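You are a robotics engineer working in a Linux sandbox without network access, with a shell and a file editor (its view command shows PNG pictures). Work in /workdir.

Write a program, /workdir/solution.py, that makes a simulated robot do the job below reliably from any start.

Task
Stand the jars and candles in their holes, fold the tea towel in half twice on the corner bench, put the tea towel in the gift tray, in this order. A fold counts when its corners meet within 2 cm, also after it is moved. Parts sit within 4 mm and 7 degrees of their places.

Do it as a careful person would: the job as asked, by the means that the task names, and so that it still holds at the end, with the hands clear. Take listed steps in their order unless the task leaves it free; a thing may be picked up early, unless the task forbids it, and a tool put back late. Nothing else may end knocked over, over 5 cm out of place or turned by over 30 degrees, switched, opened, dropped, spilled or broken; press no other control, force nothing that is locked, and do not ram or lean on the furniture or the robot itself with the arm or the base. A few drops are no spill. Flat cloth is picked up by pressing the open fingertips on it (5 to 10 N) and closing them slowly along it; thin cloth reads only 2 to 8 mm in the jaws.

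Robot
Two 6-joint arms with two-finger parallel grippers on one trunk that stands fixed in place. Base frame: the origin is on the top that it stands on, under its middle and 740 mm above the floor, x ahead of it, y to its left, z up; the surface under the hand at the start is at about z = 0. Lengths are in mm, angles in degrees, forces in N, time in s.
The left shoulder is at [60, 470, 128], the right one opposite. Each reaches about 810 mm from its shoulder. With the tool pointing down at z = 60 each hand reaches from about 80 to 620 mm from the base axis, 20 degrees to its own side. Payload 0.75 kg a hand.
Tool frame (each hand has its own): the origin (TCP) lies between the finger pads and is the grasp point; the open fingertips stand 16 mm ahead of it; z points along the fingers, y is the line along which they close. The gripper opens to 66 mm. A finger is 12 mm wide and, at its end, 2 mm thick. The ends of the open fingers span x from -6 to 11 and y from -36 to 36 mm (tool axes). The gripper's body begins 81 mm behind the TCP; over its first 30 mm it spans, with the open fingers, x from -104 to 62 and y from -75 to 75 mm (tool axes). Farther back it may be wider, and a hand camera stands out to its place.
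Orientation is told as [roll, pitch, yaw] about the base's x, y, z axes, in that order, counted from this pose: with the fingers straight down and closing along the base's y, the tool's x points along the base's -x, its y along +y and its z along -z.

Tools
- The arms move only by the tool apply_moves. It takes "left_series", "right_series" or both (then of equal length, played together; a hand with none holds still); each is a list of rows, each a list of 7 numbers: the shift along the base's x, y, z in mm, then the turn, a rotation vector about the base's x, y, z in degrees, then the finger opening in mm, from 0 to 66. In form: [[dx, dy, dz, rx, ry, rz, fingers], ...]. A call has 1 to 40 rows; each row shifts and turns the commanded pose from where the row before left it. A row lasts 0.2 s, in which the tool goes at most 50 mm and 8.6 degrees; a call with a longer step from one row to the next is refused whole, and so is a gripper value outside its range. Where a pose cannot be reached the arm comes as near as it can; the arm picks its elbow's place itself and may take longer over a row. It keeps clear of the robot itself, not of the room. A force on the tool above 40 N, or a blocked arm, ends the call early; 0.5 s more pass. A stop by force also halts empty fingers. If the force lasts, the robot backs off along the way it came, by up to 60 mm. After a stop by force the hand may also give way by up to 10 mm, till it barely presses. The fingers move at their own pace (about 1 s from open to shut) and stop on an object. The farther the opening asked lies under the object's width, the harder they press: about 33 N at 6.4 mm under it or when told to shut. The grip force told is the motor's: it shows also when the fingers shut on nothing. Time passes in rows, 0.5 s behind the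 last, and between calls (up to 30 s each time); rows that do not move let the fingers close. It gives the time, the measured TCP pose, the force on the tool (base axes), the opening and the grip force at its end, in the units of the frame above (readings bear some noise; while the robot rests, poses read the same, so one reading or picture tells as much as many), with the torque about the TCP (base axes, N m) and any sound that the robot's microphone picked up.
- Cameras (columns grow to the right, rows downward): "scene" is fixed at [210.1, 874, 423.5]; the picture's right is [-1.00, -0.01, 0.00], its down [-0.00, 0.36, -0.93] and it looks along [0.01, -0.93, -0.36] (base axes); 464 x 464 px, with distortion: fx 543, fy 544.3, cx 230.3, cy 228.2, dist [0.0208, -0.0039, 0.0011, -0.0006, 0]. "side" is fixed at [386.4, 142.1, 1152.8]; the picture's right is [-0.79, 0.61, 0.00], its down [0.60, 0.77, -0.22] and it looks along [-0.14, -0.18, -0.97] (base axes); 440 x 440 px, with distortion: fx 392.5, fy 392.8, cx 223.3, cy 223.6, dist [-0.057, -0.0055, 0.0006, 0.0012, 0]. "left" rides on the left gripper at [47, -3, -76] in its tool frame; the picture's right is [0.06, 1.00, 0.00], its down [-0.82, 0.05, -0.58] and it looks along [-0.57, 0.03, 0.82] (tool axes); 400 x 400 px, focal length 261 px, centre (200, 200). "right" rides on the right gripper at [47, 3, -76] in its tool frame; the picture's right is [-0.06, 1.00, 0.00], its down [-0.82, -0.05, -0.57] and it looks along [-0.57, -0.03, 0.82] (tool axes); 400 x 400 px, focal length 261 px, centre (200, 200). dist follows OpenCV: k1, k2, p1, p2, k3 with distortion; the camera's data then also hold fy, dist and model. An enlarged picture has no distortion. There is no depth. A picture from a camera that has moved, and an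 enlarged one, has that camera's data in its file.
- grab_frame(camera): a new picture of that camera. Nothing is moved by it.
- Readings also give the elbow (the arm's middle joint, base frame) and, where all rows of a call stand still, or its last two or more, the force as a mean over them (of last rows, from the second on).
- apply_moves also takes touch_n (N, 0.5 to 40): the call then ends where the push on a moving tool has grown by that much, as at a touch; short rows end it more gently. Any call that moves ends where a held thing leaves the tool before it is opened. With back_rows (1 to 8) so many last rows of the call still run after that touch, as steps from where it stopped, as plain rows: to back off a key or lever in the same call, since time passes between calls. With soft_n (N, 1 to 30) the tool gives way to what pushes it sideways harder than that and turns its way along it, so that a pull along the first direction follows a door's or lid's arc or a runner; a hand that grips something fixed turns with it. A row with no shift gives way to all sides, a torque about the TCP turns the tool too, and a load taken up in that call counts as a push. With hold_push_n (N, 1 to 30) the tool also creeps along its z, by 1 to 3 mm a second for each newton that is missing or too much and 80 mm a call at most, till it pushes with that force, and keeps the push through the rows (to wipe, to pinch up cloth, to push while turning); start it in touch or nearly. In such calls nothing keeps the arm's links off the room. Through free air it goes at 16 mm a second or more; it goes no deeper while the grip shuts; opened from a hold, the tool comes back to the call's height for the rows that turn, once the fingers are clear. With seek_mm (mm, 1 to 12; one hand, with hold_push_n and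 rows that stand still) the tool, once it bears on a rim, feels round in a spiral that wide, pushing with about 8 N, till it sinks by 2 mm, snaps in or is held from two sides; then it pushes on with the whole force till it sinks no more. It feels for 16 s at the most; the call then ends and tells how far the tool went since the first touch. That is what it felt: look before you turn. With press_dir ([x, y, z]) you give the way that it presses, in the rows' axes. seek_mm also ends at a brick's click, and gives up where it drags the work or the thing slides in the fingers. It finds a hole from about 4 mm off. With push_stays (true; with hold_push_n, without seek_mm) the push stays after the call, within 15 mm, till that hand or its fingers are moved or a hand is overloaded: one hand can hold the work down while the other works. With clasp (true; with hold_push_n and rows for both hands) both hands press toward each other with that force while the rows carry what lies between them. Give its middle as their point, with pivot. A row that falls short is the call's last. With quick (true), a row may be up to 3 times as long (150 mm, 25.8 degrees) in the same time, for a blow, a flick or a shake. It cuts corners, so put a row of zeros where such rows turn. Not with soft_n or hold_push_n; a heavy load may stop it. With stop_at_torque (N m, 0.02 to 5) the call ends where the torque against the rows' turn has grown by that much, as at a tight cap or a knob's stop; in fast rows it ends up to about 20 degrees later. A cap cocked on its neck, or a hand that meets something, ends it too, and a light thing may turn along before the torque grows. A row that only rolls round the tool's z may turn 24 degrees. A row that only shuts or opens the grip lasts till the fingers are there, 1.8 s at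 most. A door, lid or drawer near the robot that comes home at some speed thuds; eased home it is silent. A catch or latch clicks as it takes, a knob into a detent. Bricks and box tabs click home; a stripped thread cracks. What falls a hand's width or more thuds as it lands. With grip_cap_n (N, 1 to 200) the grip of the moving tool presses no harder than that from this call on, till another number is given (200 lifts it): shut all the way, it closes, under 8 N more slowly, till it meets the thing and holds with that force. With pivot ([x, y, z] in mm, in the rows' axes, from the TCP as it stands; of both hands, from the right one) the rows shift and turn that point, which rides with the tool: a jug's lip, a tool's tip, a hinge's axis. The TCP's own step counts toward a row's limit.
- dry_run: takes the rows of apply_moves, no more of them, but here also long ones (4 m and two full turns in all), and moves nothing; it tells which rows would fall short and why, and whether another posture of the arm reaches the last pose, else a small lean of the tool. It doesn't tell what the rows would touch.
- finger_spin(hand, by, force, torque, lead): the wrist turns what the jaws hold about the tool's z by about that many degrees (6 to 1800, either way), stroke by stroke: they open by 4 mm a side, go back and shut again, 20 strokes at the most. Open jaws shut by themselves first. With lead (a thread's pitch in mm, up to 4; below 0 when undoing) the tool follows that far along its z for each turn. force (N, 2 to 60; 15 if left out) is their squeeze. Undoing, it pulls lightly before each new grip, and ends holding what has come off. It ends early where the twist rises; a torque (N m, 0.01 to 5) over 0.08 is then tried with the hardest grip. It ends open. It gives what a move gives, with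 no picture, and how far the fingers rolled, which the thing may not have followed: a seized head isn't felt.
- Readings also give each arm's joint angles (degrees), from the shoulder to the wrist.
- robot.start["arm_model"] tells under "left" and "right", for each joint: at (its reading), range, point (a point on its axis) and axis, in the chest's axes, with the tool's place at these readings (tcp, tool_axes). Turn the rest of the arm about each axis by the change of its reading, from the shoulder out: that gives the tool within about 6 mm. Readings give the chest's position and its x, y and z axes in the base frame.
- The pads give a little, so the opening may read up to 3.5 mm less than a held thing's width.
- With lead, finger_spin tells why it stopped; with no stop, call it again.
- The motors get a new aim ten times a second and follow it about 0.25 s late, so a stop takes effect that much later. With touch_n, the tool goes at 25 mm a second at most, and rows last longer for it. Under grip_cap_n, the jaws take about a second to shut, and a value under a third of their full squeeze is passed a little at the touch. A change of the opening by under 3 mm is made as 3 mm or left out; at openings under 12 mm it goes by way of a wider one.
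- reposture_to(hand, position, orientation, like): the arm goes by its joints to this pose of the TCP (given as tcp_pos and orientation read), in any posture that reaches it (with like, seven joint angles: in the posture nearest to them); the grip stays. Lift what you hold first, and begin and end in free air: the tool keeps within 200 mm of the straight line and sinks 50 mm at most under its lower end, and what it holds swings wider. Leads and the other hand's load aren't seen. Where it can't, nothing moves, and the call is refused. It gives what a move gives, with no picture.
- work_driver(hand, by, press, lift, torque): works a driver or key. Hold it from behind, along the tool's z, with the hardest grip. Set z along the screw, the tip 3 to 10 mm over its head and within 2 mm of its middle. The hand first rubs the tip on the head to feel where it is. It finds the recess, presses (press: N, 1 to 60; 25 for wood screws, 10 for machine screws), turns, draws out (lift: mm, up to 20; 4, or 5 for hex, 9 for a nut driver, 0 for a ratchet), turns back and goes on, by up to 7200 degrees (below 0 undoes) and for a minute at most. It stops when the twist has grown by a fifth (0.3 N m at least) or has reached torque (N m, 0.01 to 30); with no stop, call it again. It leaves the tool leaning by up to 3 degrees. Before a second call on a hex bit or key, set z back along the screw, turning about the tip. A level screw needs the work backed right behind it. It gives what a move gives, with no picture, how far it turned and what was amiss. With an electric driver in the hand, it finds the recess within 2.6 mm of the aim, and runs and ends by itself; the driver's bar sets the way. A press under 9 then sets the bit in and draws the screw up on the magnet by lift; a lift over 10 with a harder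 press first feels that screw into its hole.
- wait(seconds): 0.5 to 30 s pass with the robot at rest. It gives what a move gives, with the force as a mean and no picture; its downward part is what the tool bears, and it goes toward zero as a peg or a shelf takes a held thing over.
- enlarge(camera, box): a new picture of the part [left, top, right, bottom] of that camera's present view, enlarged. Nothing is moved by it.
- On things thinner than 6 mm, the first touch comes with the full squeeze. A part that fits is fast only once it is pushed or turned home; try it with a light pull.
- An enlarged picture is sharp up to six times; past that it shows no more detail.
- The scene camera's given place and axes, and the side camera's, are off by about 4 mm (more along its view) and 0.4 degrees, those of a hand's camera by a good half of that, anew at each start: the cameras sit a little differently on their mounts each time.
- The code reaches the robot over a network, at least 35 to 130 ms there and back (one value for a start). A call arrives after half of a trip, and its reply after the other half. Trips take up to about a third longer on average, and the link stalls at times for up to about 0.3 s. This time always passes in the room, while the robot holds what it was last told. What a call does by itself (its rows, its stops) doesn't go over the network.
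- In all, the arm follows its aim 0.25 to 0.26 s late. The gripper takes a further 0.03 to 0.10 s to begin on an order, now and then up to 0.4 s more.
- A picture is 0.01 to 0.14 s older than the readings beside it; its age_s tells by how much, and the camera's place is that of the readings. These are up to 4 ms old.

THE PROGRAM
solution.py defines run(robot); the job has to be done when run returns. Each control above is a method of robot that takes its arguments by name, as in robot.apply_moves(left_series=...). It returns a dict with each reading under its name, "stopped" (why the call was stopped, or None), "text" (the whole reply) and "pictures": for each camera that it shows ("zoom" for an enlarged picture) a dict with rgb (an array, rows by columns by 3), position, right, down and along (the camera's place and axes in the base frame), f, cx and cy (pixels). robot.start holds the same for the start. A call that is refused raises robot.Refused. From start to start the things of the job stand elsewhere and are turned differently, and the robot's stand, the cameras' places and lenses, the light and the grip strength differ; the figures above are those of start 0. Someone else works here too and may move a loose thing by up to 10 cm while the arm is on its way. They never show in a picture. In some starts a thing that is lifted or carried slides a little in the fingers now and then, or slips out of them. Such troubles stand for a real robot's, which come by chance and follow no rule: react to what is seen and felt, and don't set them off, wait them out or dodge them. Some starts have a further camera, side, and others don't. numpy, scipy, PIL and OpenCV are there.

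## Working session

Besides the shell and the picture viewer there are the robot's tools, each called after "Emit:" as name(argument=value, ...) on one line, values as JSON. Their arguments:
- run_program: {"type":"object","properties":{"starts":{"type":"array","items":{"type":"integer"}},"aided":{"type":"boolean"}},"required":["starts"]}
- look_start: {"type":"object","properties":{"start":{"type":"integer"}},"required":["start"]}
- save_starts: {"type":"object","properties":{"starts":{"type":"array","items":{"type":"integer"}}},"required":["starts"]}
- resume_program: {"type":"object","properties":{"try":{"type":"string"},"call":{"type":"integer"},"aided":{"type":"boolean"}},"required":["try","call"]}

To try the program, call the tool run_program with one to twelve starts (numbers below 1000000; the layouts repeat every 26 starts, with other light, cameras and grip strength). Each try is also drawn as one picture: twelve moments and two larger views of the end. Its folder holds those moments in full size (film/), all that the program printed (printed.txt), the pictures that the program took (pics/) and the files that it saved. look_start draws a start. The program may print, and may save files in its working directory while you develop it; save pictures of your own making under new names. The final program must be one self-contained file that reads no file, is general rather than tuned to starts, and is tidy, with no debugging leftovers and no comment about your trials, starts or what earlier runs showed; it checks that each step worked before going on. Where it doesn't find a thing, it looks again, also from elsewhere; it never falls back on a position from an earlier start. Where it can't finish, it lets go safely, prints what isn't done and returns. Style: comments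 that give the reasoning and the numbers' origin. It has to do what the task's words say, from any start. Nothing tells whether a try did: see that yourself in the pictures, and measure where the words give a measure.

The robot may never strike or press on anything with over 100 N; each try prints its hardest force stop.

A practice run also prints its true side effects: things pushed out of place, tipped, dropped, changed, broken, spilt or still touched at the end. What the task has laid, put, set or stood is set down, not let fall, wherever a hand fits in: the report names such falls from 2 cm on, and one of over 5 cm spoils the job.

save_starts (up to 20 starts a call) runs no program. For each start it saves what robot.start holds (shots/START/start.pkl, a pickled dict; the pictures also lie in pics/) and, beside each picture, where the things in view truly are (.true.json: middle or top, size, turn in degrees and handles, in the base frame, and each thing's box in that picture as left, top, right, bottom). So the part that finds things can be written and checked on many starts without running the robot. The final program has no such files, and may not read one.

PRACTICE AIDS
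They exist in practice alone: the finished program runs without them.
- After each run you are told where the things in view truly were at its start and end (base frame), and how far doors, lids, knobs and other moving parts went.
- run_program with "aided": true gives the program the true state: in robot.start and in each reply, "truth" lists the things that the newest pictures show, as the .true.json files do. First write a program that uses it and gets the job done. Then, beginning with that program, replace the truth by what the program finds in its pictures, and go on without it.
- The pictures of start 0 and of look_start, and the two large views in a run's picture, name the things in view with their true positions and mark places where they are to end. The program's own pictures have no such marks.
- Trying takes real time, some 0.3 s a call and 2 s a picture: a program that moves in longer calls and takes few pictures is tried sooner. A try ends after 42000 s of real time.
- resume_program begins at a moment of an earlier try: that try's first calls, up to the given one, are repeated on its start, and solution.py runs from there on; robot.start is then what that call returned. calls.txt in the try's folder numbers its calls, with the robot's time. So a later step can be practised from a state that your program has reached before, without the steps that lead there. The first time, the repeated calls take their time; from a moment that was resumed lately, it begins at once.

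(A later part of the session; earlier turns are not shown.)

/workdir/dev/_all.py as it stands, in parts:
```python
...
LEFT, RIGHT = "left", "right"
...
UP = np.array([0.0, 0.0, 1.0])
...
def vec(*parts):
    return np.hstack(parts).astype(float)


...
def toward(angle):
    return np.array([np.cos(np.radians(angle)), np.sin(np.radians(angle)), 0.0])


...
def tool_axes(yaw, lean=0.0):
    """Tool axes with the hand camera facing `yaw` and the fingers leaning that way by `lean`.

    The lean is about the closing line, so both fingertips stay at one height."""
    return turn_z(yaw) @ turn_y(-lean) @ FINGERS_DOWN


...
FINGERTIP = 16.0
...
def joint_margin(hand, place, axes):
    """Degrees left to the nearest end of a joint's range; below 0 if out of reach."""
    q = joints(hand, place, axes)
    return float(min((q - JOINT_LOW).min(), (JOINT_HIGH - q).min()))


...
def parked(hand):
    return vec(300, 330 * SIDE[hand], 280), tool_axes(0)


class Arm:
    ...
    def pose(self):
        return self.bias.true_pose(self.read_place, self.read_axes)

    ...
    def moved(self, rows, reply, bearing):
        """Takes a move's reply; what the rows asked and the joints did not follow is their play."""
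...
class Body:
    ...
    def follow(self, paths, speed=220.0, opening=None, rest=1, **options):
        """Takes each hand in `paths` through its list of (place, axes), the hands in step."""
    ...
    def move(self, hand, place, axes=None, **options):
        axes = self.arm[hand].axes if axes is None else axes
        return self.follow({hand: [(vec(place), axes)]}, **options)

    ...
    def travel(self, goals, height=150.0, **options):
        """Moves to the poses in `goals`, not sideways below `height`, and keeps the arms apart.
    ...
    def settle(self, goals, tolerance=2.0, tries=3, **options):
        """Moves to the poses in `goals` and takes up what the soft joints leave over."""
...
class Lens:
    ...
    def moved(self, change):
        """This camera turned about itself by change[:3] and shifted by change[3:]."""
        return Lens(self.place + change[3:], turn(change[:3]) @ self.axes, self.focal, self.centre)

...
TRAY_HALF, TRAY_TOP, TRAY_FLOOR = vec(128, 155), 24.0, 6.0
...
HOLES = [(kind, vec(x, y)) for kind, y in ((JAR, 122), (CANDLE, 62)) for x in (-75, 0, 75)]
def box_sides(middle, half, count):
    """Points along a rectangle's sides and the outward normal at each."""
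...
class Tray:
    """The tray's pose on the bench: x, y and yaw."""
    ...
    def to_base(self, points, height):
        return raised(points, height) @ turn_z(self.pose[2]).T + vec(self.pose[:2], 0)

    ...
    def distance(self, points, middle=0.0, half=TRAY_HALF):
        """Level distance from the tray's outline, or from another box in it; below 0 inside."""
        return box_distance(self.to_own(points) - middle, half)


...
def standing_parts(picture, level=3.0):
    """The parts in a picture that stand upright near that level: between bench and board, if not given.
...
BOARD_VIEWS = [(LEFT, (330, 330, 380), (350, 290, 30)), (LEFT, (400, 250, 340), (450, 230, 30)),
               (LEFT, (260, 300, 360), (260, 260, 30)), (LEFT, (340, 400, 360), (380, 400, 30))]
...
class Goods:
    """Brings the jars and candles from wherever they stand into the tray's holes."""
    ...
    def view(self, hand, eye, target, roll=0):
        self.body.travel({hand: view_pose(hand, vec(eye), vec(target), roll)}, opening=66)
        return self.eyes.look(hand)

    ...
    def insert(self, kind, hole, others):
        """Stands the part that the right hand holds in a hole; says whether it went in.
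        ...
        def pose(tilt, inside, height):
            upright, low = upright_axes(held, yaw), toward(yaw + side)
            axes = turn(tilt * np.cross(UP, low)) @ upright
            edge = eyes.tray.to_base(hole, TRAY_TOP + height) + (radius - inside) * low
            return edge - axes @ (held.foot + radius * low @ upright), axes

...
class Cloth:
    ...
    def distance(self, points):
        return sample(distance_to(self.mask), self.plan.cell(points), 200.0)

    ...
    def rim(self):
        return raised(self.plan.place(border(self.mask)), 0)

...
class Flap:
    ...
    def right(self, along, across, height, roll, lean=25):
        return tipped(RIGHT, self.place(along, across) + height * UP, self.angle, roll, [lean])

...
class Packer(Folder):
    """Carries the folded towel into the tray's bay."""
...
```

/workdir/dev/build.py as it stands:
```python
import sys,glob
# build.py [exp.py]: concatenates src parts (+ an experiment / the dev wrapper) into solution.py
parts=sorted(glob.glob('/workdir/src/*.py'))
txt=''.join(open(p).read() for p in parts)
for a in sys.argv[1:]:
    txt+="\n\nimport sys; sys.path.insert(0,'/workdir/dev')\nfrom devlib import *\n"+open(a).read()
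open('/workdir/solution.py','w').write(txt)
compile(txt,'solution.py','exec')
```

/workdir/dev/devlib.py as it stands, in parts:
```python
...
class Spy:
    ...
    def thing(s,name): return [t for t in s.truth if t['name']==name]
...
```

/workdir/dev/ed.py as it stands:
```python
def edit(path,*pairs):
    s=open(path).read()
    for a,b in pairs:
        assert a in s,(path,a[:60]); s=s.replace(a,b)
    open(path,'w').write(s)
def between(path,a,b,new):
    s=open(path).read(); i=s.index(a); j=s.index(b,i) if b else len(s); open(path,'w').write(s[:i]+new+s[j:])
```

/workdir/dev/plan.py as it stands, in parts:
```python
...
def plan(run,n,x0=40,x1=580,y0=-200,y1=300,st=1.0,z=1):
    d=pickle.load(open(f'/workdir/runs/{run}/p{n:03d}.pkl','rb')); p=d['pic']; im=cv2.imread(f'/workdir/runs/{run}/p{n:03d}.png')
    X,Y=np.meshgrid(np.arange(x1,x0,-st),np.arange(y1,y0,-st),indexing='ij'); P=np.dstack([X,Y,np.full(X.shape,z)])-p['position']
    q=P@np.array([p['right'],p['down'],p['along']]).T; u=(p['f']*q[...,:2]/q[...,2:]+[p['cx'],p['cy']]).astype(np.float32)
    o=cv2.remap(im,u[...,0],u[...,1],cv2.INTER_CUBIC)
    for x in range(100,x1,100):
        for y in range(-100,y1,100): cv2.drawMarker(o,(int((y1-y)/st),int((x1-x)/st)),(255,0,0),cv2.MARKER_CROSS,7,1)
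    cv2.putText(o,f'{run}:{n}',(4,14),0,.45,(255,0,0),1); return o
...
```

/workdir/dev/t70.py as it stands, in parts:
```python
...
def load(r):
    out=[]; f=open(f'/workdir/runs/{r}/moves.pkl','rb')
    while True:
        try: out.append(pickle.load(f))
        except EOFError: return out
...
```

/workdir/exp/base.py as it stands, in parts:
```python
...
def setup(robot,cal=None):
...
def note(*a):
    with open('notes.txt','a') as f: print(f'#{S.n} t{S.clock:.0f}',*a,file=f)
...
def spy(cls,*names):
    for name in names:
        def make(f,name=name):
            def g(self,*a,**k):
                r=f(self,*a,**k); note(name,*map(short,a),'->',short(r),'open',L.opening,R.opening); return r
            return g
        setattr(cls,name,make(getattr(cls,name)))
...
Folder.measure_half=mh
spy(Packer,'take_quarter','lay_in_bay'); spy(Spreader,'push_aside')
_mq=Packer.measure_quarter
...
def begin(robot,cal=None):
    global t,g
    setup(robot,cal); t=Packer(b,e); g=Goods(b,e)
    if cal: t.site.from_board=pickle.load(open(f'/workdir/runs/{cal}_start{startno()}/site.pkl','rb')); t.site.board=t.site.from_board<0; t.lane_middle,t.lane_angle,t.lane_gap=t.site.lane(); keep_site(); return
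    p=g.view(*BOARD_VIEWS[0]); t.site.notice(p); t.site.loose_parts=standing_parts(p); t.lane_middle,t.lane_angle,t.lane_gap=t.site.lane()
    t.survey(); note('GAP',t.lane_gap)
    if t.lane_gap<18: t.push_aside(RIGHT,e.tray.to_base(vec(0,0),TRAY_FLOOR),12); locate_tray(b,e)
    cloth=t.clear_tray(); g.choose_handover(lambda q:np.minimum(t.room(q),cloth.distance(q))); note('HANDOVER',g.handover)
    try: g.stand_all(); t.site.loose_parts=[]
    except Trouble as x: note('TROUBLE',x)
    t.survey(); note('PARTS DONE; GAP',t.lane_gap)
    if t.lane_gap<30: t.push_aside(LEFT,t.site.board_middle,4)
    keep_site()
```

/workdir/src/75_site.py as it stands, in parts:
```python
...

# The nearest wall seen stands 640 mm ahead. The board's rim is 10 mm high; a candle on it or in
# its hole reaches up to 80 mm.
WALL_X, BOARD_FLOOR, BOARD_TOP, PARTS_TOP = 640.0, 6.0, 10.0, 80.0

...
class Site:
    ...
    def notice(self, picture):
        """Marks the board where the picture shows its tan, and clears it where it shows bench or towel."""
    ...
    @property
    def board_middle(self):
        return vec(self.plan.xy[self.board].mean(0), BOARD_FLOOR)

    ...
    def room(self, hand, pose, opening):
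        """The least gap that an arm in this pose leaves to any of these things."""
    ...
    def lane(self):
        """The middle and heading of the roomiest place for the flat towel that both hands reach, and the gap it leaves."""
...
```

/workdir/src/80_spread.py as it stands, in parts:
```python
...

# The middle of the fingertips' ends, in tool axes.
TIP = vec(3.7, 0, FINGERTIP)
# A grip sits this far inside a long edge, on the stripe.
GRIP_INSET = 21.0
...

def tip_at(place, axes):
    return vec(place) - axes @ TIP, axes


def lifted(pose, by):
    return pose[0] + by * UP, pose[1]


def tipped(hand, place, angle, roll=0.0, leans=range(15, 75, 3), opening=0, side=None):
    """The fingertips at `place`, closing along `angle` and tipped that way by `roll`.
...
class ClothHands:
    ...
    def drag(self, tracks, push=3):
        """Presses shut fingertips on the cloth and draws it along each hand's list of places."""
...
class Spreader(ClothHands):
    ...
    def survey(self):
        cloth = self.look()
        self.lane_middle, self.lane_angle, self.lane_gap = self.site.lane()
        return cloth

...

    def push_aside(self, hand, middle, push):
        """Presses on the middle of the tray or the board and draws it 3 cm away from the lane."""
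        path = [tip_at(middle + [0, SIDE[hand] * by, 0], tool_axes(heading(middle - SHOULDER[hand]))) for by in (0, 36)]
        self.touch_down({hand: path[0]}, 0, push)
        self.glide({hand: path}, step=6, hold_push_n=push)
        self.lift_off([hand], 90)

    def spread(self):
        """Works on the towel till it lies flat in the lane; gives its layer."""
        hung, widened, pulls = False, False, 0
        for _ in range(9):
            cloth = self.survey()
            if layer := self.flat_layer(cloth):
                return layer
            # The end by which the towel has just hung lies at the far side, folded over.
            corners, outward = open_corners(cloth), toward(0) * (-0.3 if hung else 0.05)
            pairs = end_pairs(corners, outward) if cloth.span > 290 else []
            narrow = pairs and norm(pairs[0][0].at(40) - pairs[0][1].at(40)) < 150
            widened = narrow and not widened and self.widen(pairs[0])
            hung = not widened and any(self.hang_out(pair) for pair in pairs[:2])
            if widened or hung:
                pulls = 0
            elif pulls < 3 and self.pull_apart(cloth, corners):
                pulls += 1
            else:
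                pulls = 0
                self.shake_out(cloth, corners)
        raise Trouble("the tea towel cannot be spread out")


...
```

```bash
cd /workdir && cat > dev/moved.py <<'EOF'
# moved.py RUN start [name]: when a thing truly moved
import sys,glob,pickle,numpy as np
r=f'/workdir/runs/{sys.argv[1]}_start{sys.argv[2]}'; name=sys.argv[3] if len(sys.argv)>3 else 'gift tray'; last=None
for f in sorted(glob.glob(r+'/p[0-9]*.pkl')):
    d=pickle.load(open(f,'rb')); T=[t for t in d['truth'] if t['name']==name]
    if not T: continue
    c=np.array(T[0]['centre'][:2]+[T[0]['yaw']])
    if last is None or abs(c-last).max()>2: print(f[-8:-4],'call',d['call'],c); last=c
EOF
python3 dev/moved.py 093 19; cat src/55_parts_sight.py src/60_parts.py
```

```text
p001 call 2 [ 347. -229.  180.]
p017 call 40 [ 344. -241.  180.]
p103 call 350 [ 291. -200.  174.]
p111 call 383 [ 295. -214.  175.]
p117 call 408 [ 286. -222.  176.]


# ---------------------------------------------------------------- seeing jars and candles

PART_RADIUS = {JAR: 19.0, CANDLE: 11.0}
PART_HEIGHT = {JAR: 54.0, CANDLE: 70.0}
# The golden stretch of each part, measured in pictures: the jar's lid and the candle's wax.
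GOLDEN = {JAR: (45.0, 54.0), CANDLE: (0.0, 64.6)}
GOLDEN_RADIUS = {JAR: 18.0, CANDLE: 10.9}


class Part:
    """A jar or a candle: the middle of its foot, and its axis."""

    def __init__(self, kind, foot, axis=UP):
        self.kind, self.foot, self.axis = kind, vec(foot), unit(axis)
        self.radius, self.height = PART_RADIUS[kind], PART_HEIGHT[kind]

    def at(self, height):
        return self.foot + height * self.axis

    def outline(self, eye, count=16, whole=False):
        """Points of the golden stretch's outline as seen from `eye`, with the ways along it and inward.

        Seen from above, a lid's skirt mirrors the bench and may not show as gold: it is left out."""
        low, high = (self.at(height) for height in GOLDEN[self.kind])
        radius = GOLDEN_RADIUS[self.kind]
        aside = np.cross(self.axis, np.cross(eye - low, self.axis))
        near, across = unit(aside), np.cross(self.axis, unit(aside))
        graze = np.arccos(min(radius / max(norm(aside), 1e-6), 0.999))
        shares = np.linspace(-0.94, 0.94, count)
        points, along = [], []
        ends = [(low, -self.axis), (high, self.axis)]
        if self.kind == JAR and not whole and unit(eye - high) @ self.axis > 0.6:
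            ends, shares = ends[1:], np.linspace(-0.97, 0.97, 2 * count)
        for middle, outward in ends:
            # Of an end whose face shows, the far rim is the outline; else it is the near rim.
            angles = np.pi + shares * (np.pi - graze) if (eye - middle) @ outward > 0 else shares * graze
            spokes = np.outer(np.cos(angles), near) + np.outer(np.sin(angles), across)
            points.append(middle + radius * spokes)
            along.append(np.cross(self.axis, spokes))
        for side in (1, -1):
            spoke = np.cos(graze) * near + side * np.sin(graze) * across
            heights = np.linspace(0.9, 0.1, count // 2 if self.kind == CANDLE else 1)
            points.append(low + radius * spoke + np.outer(heights, high - low))
            along.append(np.tile(self.axis, (len(heights), 1)))
        points = np.vstack(points)
        inward = (low + high) / 2 - points
        return points, np.vstack(along), inward / np.linalg.norm(inward, axis=1, keepdims=True)

    def mask(self, picture):
        pixels = picture.lens.pixels(self.outline(picture.lens.place, whole=True)[0])
        mask = np.zeros(picture.free.shape, np.uint8)
        cv2.fillConvexPoly(mask, cv2.convexHull(np.round(np.nan_to_num(pixels)).astype(np.int32)), 1)
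        return mask > 0


def fit_part(picture, changed, spread, spans, held=False):
    """Fits changed(x), a part, to the golden edges; gives it and the share of its outline that was found."""
    goldness, gold = picture.goldness, picture.gold
    # The fingers may hide what lies beyond them, but not the outline of what is between them.
    clear = shrink(picture.free, 1) | held

    def outline(x):
        points, along, inward = changed(x).outline(picture.lens.place)
        return [picture.lens.pixels(points + step) for step in (0, 0.2 * along, 0.2 * inward)]

    def measure(pixels, normals, span):
        offsets, valid = find_edges(goldness, pixels, normals, span, 4)
        inside, outside = (pixels + (offsets + step)[:, None] * normals for step in (2.5, -2.5))
        return offsets, valid & (sample(gold, inside) > 0.5) & (sample(gold, outside) < 0.5) & (
            sample(clear, outside) > 0.9)

    x, _, on_edge = fit_edges(outline, measure, np.zeros(len(spread)), spread, spans)
    return changed(x), on_edge.mean()


def standing_parts(picture, level=3.0):
    """The parts in a picture that stand upright near that level: between bench and board, if not given.

    A part may stand wherever all of its golden stretch falls on gold. Lids go first, as a
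    candle also fits within a lid's picture."""
    gold = picture.gold
    if gold.sum() < 30:
        return []
    spots = picture.lens.on_level(np.argwhere(gold)[:, ::-1], 60)
    plan = Plan(np.clip(spots.min(0) - 30, (0, -700, 0), 700), np.clip(spots.max(0) + 30, (60, -640, 0), 760), 2.0)
    unexplained, found = gold.copy(), []
    for kind, heights in ((JAR, (47, 54)), (CANDLE, (17, 35, 51, 63))):
        inner = disc((GOLDEN_RADIUS[kind] - 0.5) / plan.step).astype(np.float32)

        def cover(mask):
            return np.mean([cv2.filter2D(plan.draw(picture.lens, mask, level + height), -1, inner / inner.sum())
                            for height in heights], axis=0)

        fits = cover(gold)
        while True:
            fresh = cover(unexplained)
            _, best, _, cell = cv2.minMaxLoc((fits + fresh) * (fits > 0.86) * (fresh > 0.4))
            if best == 0:
                break
            rough = vec(plan.place(cell), level)
            part, share = fit_part(picture, lambda x: Part(kind, rough + x), [6, 6, 3], (5, 4, 3, 2))
            fits[np.linalg.norm(plan.xy - rough[:2], axis=2) < PART_RADIUS[kind]] = 0
            if share > 0.42:
                found.append(part)
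                unexplained &= ~grow(part.mask(picture), 2)
    return found


def outline_match(picture, gold, part):
    """1 where the part's outline has gold inside it and none outside, all the way round."""
    points, along, inward = part.outline(picture.lens.place, 8)
    pixels, ahead, inner = picture.lens.pixels(np.array([points, points + along, points + inward]))
    normals = (ahead - pixels)[:, ::-1] * [1, -1]
    normals *= 4 * np.sign(((inner - pixels) * normals).sum(1))[:, None] / np.linalg.norm(normals, axis=1)[:, None]
    inside, outside = sample(gold, np.array([pixels + normals, pixels - normals]))
    return np.mean(inside - outside)


def held_part(picture, kind, grip_height):
    """The part between the jaws, in tool axes, or None. It may have slid or swung about the pads."""
    place, axes = picture.tool
    gold = blur(picture.gold, 2.5)

    def changed(x):
        axis = turn_y(x[2]) @ -UP
        return Part(kind, place + axes @ (vec(x[0], 0, x[1]) - grip_height * axis), axes @ axis)

    def score(x):
        return outline_match(picture, gold, changed(x)) - 0.002 * abs(x[2]) - 0.002 * abs(x[1])

    # A lid alone tells too little of the jar's lean, so a jar is taken to hang straight.
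    swings = kind == CANDLE
    best = max((vec(x, slid, swung) for x in range(-3, 10, 3) for slid in range(-9, 19, 3)
                for swung in (range(-42, 43, 6) if swings else [0])), key=score)
    best = max((best + (x, slid, swung) for x in range(-2, 3) for slid in (-2, 0, 2)
                for swung in (range(-4, 5, 2) if swings else [0])), key=score)
    if score(best) < 0.45:
        return None
    part, _ = fit_part(picture, lambda x: changed(best + x), [1.5, 2, 2 if swings else 0.2], (4, 3, 2), held=True)
    return Part(kind, (part.foot - place) @ axes, part.axis @ axes)


def golden_top(picture, part):
    """The share of the part's top that shows as gold."""
    spots = part.at(GOLDEN[part.kind][1]) + raised(np.vstack([circle(12) * 0.7, circle(6) * 0.35]), 0) * part.radius
    return sample(picture.gold, picture.lens.pixels(spots)).mean()


# ---------------------------------------------------------------- standing the jars and candles in their holes

# Neither arm reaches both the board and the tray, so the left hand stands each part on the bench
# near the robot, where the right hand takes it over.
HANDOVER = vec(170, 40, 0)
# The TCP's height over a part's foot: the pads lie on the jar's shoulder and the candle's upper third.
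GRIP_HEIGHT = {JAR: 39.0, CANDLE: 44.0}
PAD = vec(3.0, 0, 0)
CARRY_HEIGHT = 165.0
# The hand, its camera's place and what it looks at, in the search for parts.
BOARD_VIEWS = [(LEFT, (330, 330, 380), (350, 290, 30)), (LEFT, (400, 250, 340), (450, 230, 30)),
               (LEFT, (260, 300, 360), (260, 260, 30)), (LEFT, (340, 400, 360), (380, 400, 30))]
STRAY_VIEWS = [(LEFT, (200, 130, 360), (190, 30, 30)), (LEFT, (320, 170, 360), (380, 70, 30)),
               (RIGHT, (220, -230, 360), (220, -160, 30)), (RIGHT, (370, -250, 340), (430, -150, 30)),
               (RIGHT, (330, -450, 360), (370, -480, 30))]


def finger_clearance(place, axes, opening, others):
    """The least gap between the open fingers and other parts; a finger thickens toward the hand."""
    gaps = [99.0]
    for part in others:
        height = np.clip(part.at(part.height)[2] + 4 - (place[2] - FINGERTIP), 0, 80)
        own = (vec(part.foot[:2], place[2]) - place) @ axes - PAD
        half = vec(7 + 0.33 * height, 1.5 + 0.23 * height)
        gaps.append(box_distance(vec(own[0], abs(own[1]) - opening / 2 - half[1]), half) - part.radius)
    return min(gaps)


def roomiest_yaw(hand, place, opening, others):
    """The yaw for working at `place` from above that is within reach and clears `others`, and its score."""
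    def score(yaw):
        margin = min(joint_margin(hand, place + rise * UP, tool_axes(yaw)) for rise in (0, 80))
        room = finger_clearance(place, tool_axes(yaw), opening, others)
        return 20 * min(margin - 3, 0) + 5 * min(room, 12) - 0.1 * abs(joints(hand, place, tool_axes(yaw))[5])

    yaw = max(range(0, 360, 10), key=score)
    return yaw, score(yaw)


def nearest(parts, kind, place, within):
    parts = [part for part in parts if part.kind == kind and norm((part.foot - place)[:2]) < within]
    return min(parts, key=lambda part: norm((part.foot - place)[:2]), default=None)


class Goods:
    """Brings the jars and candles from wherever they stand into the tray's holes."""

    def __init__(self, body, eyes):
        self.body, self.eyes = body, eyes
        self.handover = HANDOVER

    def choose_handover(self, room):
        """The spot nearest to the usual one that both hands reach and where `room` leaves space for them."""
        spots = [vec(x, y, 0) for x in range(130, 281, 10) for y in range(-90, 91, 10)]
        spots = [spot for spot in spots if all(joint_margin(hand, spot + rise * UP, tool_axes(heading(spot - SHOULDER[hand]))) > 3
                                               for hand in HANDS for rise in (40, 130))]
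        self.handover = max(zip(spots, room(np.array(spots))), key=lambda entry: 5 * min(entry[1], 55) - norm(entry[0] - HANDOVER))[0]

    def view(self, hand, eye, target, roll=0):
        self.body.travel({hand: view_pose(hand, vec(eye), vec(target), roll)}, opening=66)
        return self.eyes.look(hand)

    def holds(self, hand, kind):
        return abs(self.body.arm[hand].opening - (2 * PART_RADIUS[kind] - 2)) < 4

    def in_hand(self, kind, picture):
        """The held part in tool axes; as it was gripped, if the picture does not tell."""
        return held_part(picture, kind, GRIP_HEIGHT[kind]) or Part(kind, PAD + GRIP_HEIGHT[kind] * UP, -UP)

    def pick(self, hand, part, others, level=3.0):
        """Takes a standing part, looking twice on the way down; says whether the hand holds it."""
        body, arm, kind = self.body, self.body.arm[hand], part.kind
        opening = 2 * part.radius + 20
        axes = tool_axes(roomiest_yaw(hand, part.at(GRIP_HEIGHT[kind]), opening, others)[0])
        body.travel({hand: (part.at(part.height + 60) - axes @ PAD, axes)}, opening=66)
        for within, gap in ((25, 30), (6, None)):
            seen = standing_parts(self.eyes.look(hand), level)
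            part = nearest(seen, kind, part.foot, within)
            if part is None or finger_clearance(part.at(GRIP_HEIGHT[kind]), axes, opening,
                                                [other for other in seen if other is not part]) < -4:
                return False
            if gap:
                body.move(hand, part.at(part.height + gap) - axes @ PAD, axes, speed=100)
        goal = part.at(GRIP_HEIGHT[kind]) - axes @ PAD
        body.fingers([hand], [opening])
        body.move(hand, goal, axes, speed=70)
        if arm.place[2] < goal[2] + 6:
            body.fingers([hand], [0])
        if not self.holds(hand, kind):
            body.fingers([hand], [opening])
        body.move(hand, goal + 75 * UP, axes, speed=110)
        return self.holds(hand, kind)

    def let_go(self, hand, kind):
        """Eases the arm's strain, so that the hand stays put as it opens, and draws it off upward."""
        arm = self.body.arm[hand]
        self.body.move(hand, arm.place - UP, bearing=True)
        self.body.fingers([hand], [2 * PART_RADIUS[kind] + 16])
        self.body.move(hand, arm.place + 70 * UP, speed=90)

    def put_down(self, hand, kind, spot):
        """Stands the held part on the bench; says whether it was still in the hand."""
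        body, arm = self.body, self.body.arm[hand]
        yaw = heading(spot - SHOULDER[hand])
        body.travel({hand: (spot + (GRIP_HEIGHT[kind] + 35) * UP, tool_axes(yaw))}, height=CARRY_HEIGHT)
        if not self.holds(hand, kind):
            return False
        held = self.in_hand(kind, self.eyes.look(hand))
        axes = upright_axes(held, yaw)
        for depth in (1, 5, 9):
            goal = spot - depth * UP - axes @ held.foot
            body.move(hand, goal, axes, speed=40, bearing=True)
            if arm.place[2] > goal[2] + 2 and arm.force[2] > 6:
                break
        self.let_go(hand, kind)
        return True

    def insert(self, kind, hole, others):
        """Stands the part that the right hand holds in a hole; says whether it went in.

        The hole leaves half a millimetre of play, less than the arm can hit. So the part goes in
        tilted: its low edge dips into the hole and is drawn against the wall, which centres it,
        and the part is then set upright about that edge. It tilts toward a finger, as the jaws
        hold it stiffly that way."""
        body, eyes, arm, radius = self.body, self.eyes, self.body.arm[RIGHT], PART_RADIUS[kind]
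        tilt, dip = 14.0, radius * np.sin(np.radians(14.0))
        held = Part(kind, PAD + GRIP_HEIGHT[kind] * UP, -UP)

        def pose(tilt, inside, height):
            upright, low = upright_axes(held, yaw), toward(yaw + side)
            axes = turn(tilt * np.cross(UP, low)) @ upright
            edge = eyes.tray.to_base(hole, TRAY_TOP + height) + (radius - inside) * low
            return edge - axes @ (held.foot + radius * low @ upright), axes

        def depth():
            return TRAY_TOP - (arm.place + arm.axes @ held.foot)[2]

        ways = []
        for yaw in range(0, 360, 10):
            for side in (90, -90):
                poses = pose(tilt, 4, 50), pose(tilt, 4, 0), pose(0, 0, TRAY_FLOOR - TRAY_TOP)
                margin = min(joint_margin(RIGHT, *at) for at in poses)
                room = min(finger_clearance(*at, 2 * radius + 16, others) for at in poses[1:])
                ways.append((20 * min(margin - 3, 0) + 5 * min(room, 15) - 0.1 * abs(joints(RIGHT, *poses[2])[5]),
                             yaw, side))
        _, yaw, side = max(ways)
        body.travel({RIGHT: pose(tilt, 4, 50)}, height=CARRY_HEIGHT)
        for _ in range(4):
            for height in (14, None):
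                if not self.holds(RIGHT, kind):
                    return False
                picture = eyes.look(RIGHT)
                eyes.survey.loosen_tray(2 if height else 0.5, 0.5)
                if not eyes.track_tray(picture, 25) and height:
                    return False
                held = self.in_hand(kind, picture)
                if height:
                    body.move(RIGHT, *pose(tilt, 4, height), speed=70)
            body.follow({RIGHT: [pose(tilt, 4, 5), pose(tilt, 4, -dip)]}, speed=25, bearing=True)
            body.follow({RIGHT: [pose(tilt, -2, -dip - 0.5), pose(tilt / 2, -2, -dip - 1), pose(0, -1, -dip - 3)]},
                        speed=12, bearing=True)
            if depth() > 1.5 or arm.force[2] < 8:
                body.move(RIGHT, *pose(0, 0, TRAY_FLOOR - TRAY_TOP - 2), speed=20, bearing=True, touch_n=8)
            if depth() > 10 and self.holds(RIGHT, kind):
                now = held_part(eyes.look(RIGHT), kind, GRIP_HEIGHT[kind])
                # The part's top tells whether it went down with the hand, or gave way in the fingers.
                if now and norm(now.at(now.height) - held.at(held.height)) < 6:
                    self.let_go(RIGHT, kind)
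                    return True
            body.move(RIGHT, arm.place + 25 * UP, speed=60)
            body.move(RIGHT, *pose(tilt, 4, 50), speed=80)
        return False

    def look_at_holes(self):
        """The parts that stand in holes, and the empty holes; finds the tray anew if it has been moved."""
        eyes = self.eyes
        for _ in range(3):
            middle = eyes.tray.to_base(vec(0, 90), TRAY_TOP)
            eye = middle - 30 * toward(heading(middle - SHOULDER[RIGHT])) + 290 * UP
            rows = [eyes.tray.to_base(at, 70) for _, at in HOLES]
            poses = [looking_at(RIGHT, eye, middle, facing) for facing in range(0, 360, 10)]
            pose = max(poses, key=lambda pose: 20 * min(joint_margin(RIGHT, *pose) - 3, 0)
                       + min(eyes.room_in_view(RIGHT, pose, rows), 40) - 0.1 * abs(joints(RIGHT, *pose)[5]))
            self.body.travel({RIGHT: pose}, opening=66)
            picture = eyes.look(RIGHT)
            eyes.survey.loosen_tray(4, 1.5)
            if eyes.track_tray(picture):
                parts = [Part(kind, eyes.tray.to_base(at, TRAY_FLOOR)) for kind, at in HOLES]
                filled = [golden_top(picture, part) > 0.6 for part in parts]
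                return ([part for part, full in zip(parts, filled) if full],
                        [hole for hole, full in zip(HOLES, filled) if not full])
            locate_tray(self.body, eyes)
        raise Trouble("the tray's holes are not to be seen")

    def find(self, kinds, views):
        """A part of one of these kinds that is not in a hole, and the parts around it."""
        for roll in (0, 70):
            for hand, eye, target in views:
                seen = standing_parts(self.view(hand, eye, target, roll))
                choices = [(part, [other for other in seen if other is not part]) for part in seen
                           if part.kind in kinds and self.eyes.tray.distance(part.foot) > 0]
                if choices:
                    return max(choices, key=lambda choice: roomiest_yaw(
                        hand, choice[0].at(GRIP_HEIGHT[choice[0].kind]), 2 * choice[0].radius + 20, choice[1])[1])
                if hand == RIGHT or target[1] < 150:
                    self.body.park([hand])
        raise Trouble("no further jar or candle is to be seen")

    def bring(self, part, others, hole, seated):
        """Takes a part from where it stands into a hole; says whether that worked."""
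        if part.foot[1] > 90:
            self.body.park([RIGHT])
            brought = self.pick(LEFT, part, others) and self.put_down(LEFT, part.kind, self.handover)
            if not brought:
                return False
            part, others = Part(part.kind, self.handover), []
        self.body.park([LEFT], opening=66)
        if not self.pick(RIGHT, part, others):
            return False
        if self.insert(part.kind, hole, seated):
            return True
        if self.holds(RIGHT, part.kind):
            self.put_down(RIGHT, part.kind, self.handover)
        return False

    def stand_all(self):
        tidy = True
        for _ in range(16):
            seated, empty = self.look_at_holes()
            if not empty:
                return
            # After a mishap a part may stand anywhere on the way, and must not be left in the way.
            part, others = self.find({kind for kind, _ in empty},
                                     BOARD_VIEWS + STRAY_VIEWS if tidy else STRAY_VIEWS + BOARD_VIEWS)
            tidy = self.bring(part, others, next(at for kind, at in empty if kind == part.kind), seated)
        raise Trouble("not all jars and candles stand in their holes")


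def upright_axes(held, yaw):
    """Tool axes that hold the part upright, however it has tilted in the fingers."""
    return tool_axes(yaw) @ turn_y(np.degrees(np.arctan2(held.axis[0], -held.axis[2])))
```

```bash
cd /workdir && cat > src/52_tray_move.py <<'EOF'


# ---------------------------------------------------------------- moving the tray

# For each wall of the bay, in the tray's frame: where the open fingers bear on it, its outward
# direction, and the ways in which the tray follows from there without turning or slipping off.
PULLS = [(vec(0, 33), 90, (60, 75, 90, 105, 120)), (vec(0, -147), 270, (255, 270, 285)),
         (vec(120, -7), 0, (0, -15, -30)), (vec(-120, -7), 180, (180, 195, 210))]
# The nearest walls seen stand this far ahead and to the right.
WALL_X, WALL_Y = 640.0, -615.0
# The middle of the fingertips' ends, in tool axes.
TIP = vec(3.7, 0, FINGERTIP)


def tip_at(place, axes):
    return vec(place) - axes @ TIP, axes


def lifted(pose, by):
    return pose[0] + by * UP, pose[1]


def pull_tray(body, eyes, cost):
    """Hooks the right hand's fingers into the bay and draws the tray to where `cost` of it is least."""
    for _ in range(4):
        tray, choices = eyes.tray, []
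        for (spot, wall, angles), facing, length in product(PULLS, (0, 180), range(20, 261, 10)):
            # The fingertips pass over a folded towel in the bay, and still reach 9 mm below the rim.
            out, axes = toward(tray.pose[2] + wall), tool_axes(tray.pose[2] + wall + facing)
            hook = tray.to_base(spot, 15) - 9 * out
            for angle in angles:
                way = toward(tray.pose[2] + angle)
                # The soft arm trails by some 6 mm under the tray's drag.
                path = [tip_at(place, axes) for place in (hook - 10 * out, hook, hook + (length + 6) * way)]
                margin = min(joint_margin(RIGHT, *pose) for pose in (lifted(path[0], 80), *path))
                choices.append((cost(Tray(tray.pose + length * way)) + 0.1 * length + 10 * max(4 - margin, 0)
                                + 0.02 * facing * -out[1], path, out))
        best, path, out = min(choices, key=lambda choice: choice[0])
        if best > cost(tray) - 20:
            return
        body.travel({RIGHT: lifted(path[0], 45), LEFT: parked(LEFT)}, opening=66)
        body.settle({RIGHT: lifted(path[0], 22)}, speed=80)
        if not body.move(RIGHT, *path[0], speed=40, touch_n=10):
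            body.follow({RIGHT: path[1:]}, speed=70, bearing=True)
        arm = body.arm[RIGHT]
        body.follow({RIGHT: [(arm.place - 6 * out + rise * UP, arm.axes) for rise in (0, 100)]}, speed=100)
        locate_tray(body, eyes)


def make_room(body, eyes, leftmost):
    """Draws the tray aside till all of it lies to the right of `leftmost`, as far as there is room."""
    def cost(tray):
        corners = tray.to_base(TRAY_HALF * [[1, 1], [1, -1], [-1, -1], [-1, 1]], 0)
        holes = tray.to_base([at for _, at in HOLES], 0)
        # The right arm's foot reaches to x = 170; a hand over a hole stands out by 125 mm.
        beyond = vec(175 - corners[:, 0].min(), corners[:, 0].max() - WALL_X + 25,
                     WALL_Y + 45 - corners[:, 1].min(), WALL_Y + 130 - holes[:, 1].min())
        return max(corners[:, 1].max() - leftmost, 0) + 3 * np.maximum(beyond, 0).sum()

    if eyes.tray.to_base(box_sides(0, TRAY_HALF, 2)[0], 0)[:, 1].max() > leftmost + 20:
        pull_tray(body, eyes, cost)
EOF
python3 - <<'EOF'
import sys; sys.path.insert(0,'/workdir/dev')
from ed import *
edit('src/80_spread.py',("""# The middle of the fingertips' ends, in tool axes.
TIP = vec(3.7, 0, FINGERTIP)
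""",""),("""def tip_at(place, axes):
    return vec(place) - axes @ TIP, axes


def lifted(pose, by):
    return pose[0] + by * UP, pose[1]


""",""))
between('src/80_spread.py',"    def push_aside(","    def spread(self)","")
edit('src/75_site.py',("""# The nearest wall seen stands 640 mm ahead. The board's rim is 10 mm high; a candle on it or in
# its hole reaches up to 80 mm.
WALL_X, BOARD_FLOOR, BOARD_TOP, PARTS_TOP = 640.0, 6.0, 10.0, 80.0""","""# The board's rim is 10 mm high; a candle on it or in its hole reaches up to 80 mm.
BOARD_TOP, PARTS_TOP = 10.0, 80.0"""),("""    def board_middle(self):
        return vec(self.plan.xy[self.board].mean(0), BOARD_FLOOR)""","""    def board_edge(self):
        return np.min(self.plan.xy[self.board][:, 1], initial=250.0)"""))
edit('exp/base.py',("; spy(Spreader,'push_aside')",""),
("    if t.lane_gap<18: t.push_aside(RIGHT,e.tray.to_base(vec(0,0),TRAY_FLOOR),12); locate_tray(b,e)\n",
"    global home; home=e.tray.pose.copy(); make_room(b,e,min(-200,t.site.board_edge-420)); note('TRAY',home,e.tray.pose,t.site.board_edge)\n"),
("    if t.lane_gap<30: t.push_aside(LEFT,t.site.board_middle,4)\n",""),("    t.survey(); note('GAP',t.lane_gap)\n","    note('GAP',t.lane_gap)\n"))
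EOF
cat dev/ed.py; grep -n "def push_aside\|def spread" src/80_spread.py
cat > exp/m1.py <<'EOF'
def run(robot):
    global t,g
    setup(robot); t=Packer(b,e); g=Goods(b,e)
    p=g.view(*BOARD_VIEWS[0]); t.site.notice(p); t.site.loose_parts=standing_parts(p); note('LANE',t.site.lane())
    global locate_tray
    lt=locate_tray
    def locate_tray(*a): lt(*a); note('AT',e.tray.pose,[(x['centre'],x['yaw']) for x in S.thing('gift tray')])
    home=e.tray.pose.copy(); note('HOME',home,t.site.board_edge)
    make_room(b,e,min(-200,t.site.board_edge-420)); note('LANE',t.site.lane())
    c=t.survey(); note('holes free',c.distance(np.array([e.tray.to_base(at, 0) for _, at in HOLES])).min(), t.lane_gap)
EOF
python3 dev/build.py exp/base.py exp/m1.py
```

```text
def edit(path,*pairs):
    s=open(path).read()
    for a,b in pairs:
        assert a in s,(path,a[:60]); s=s.replace(a,b)
    open(path,'w').write(s)
def between(path,a,b,new):
    s=open(path).read(); i=s.index(a); j=s.index(b,i) if b else len(s); open(path,'w').write(s[:i]+new+s[j:])
306:    def spread(self):
```

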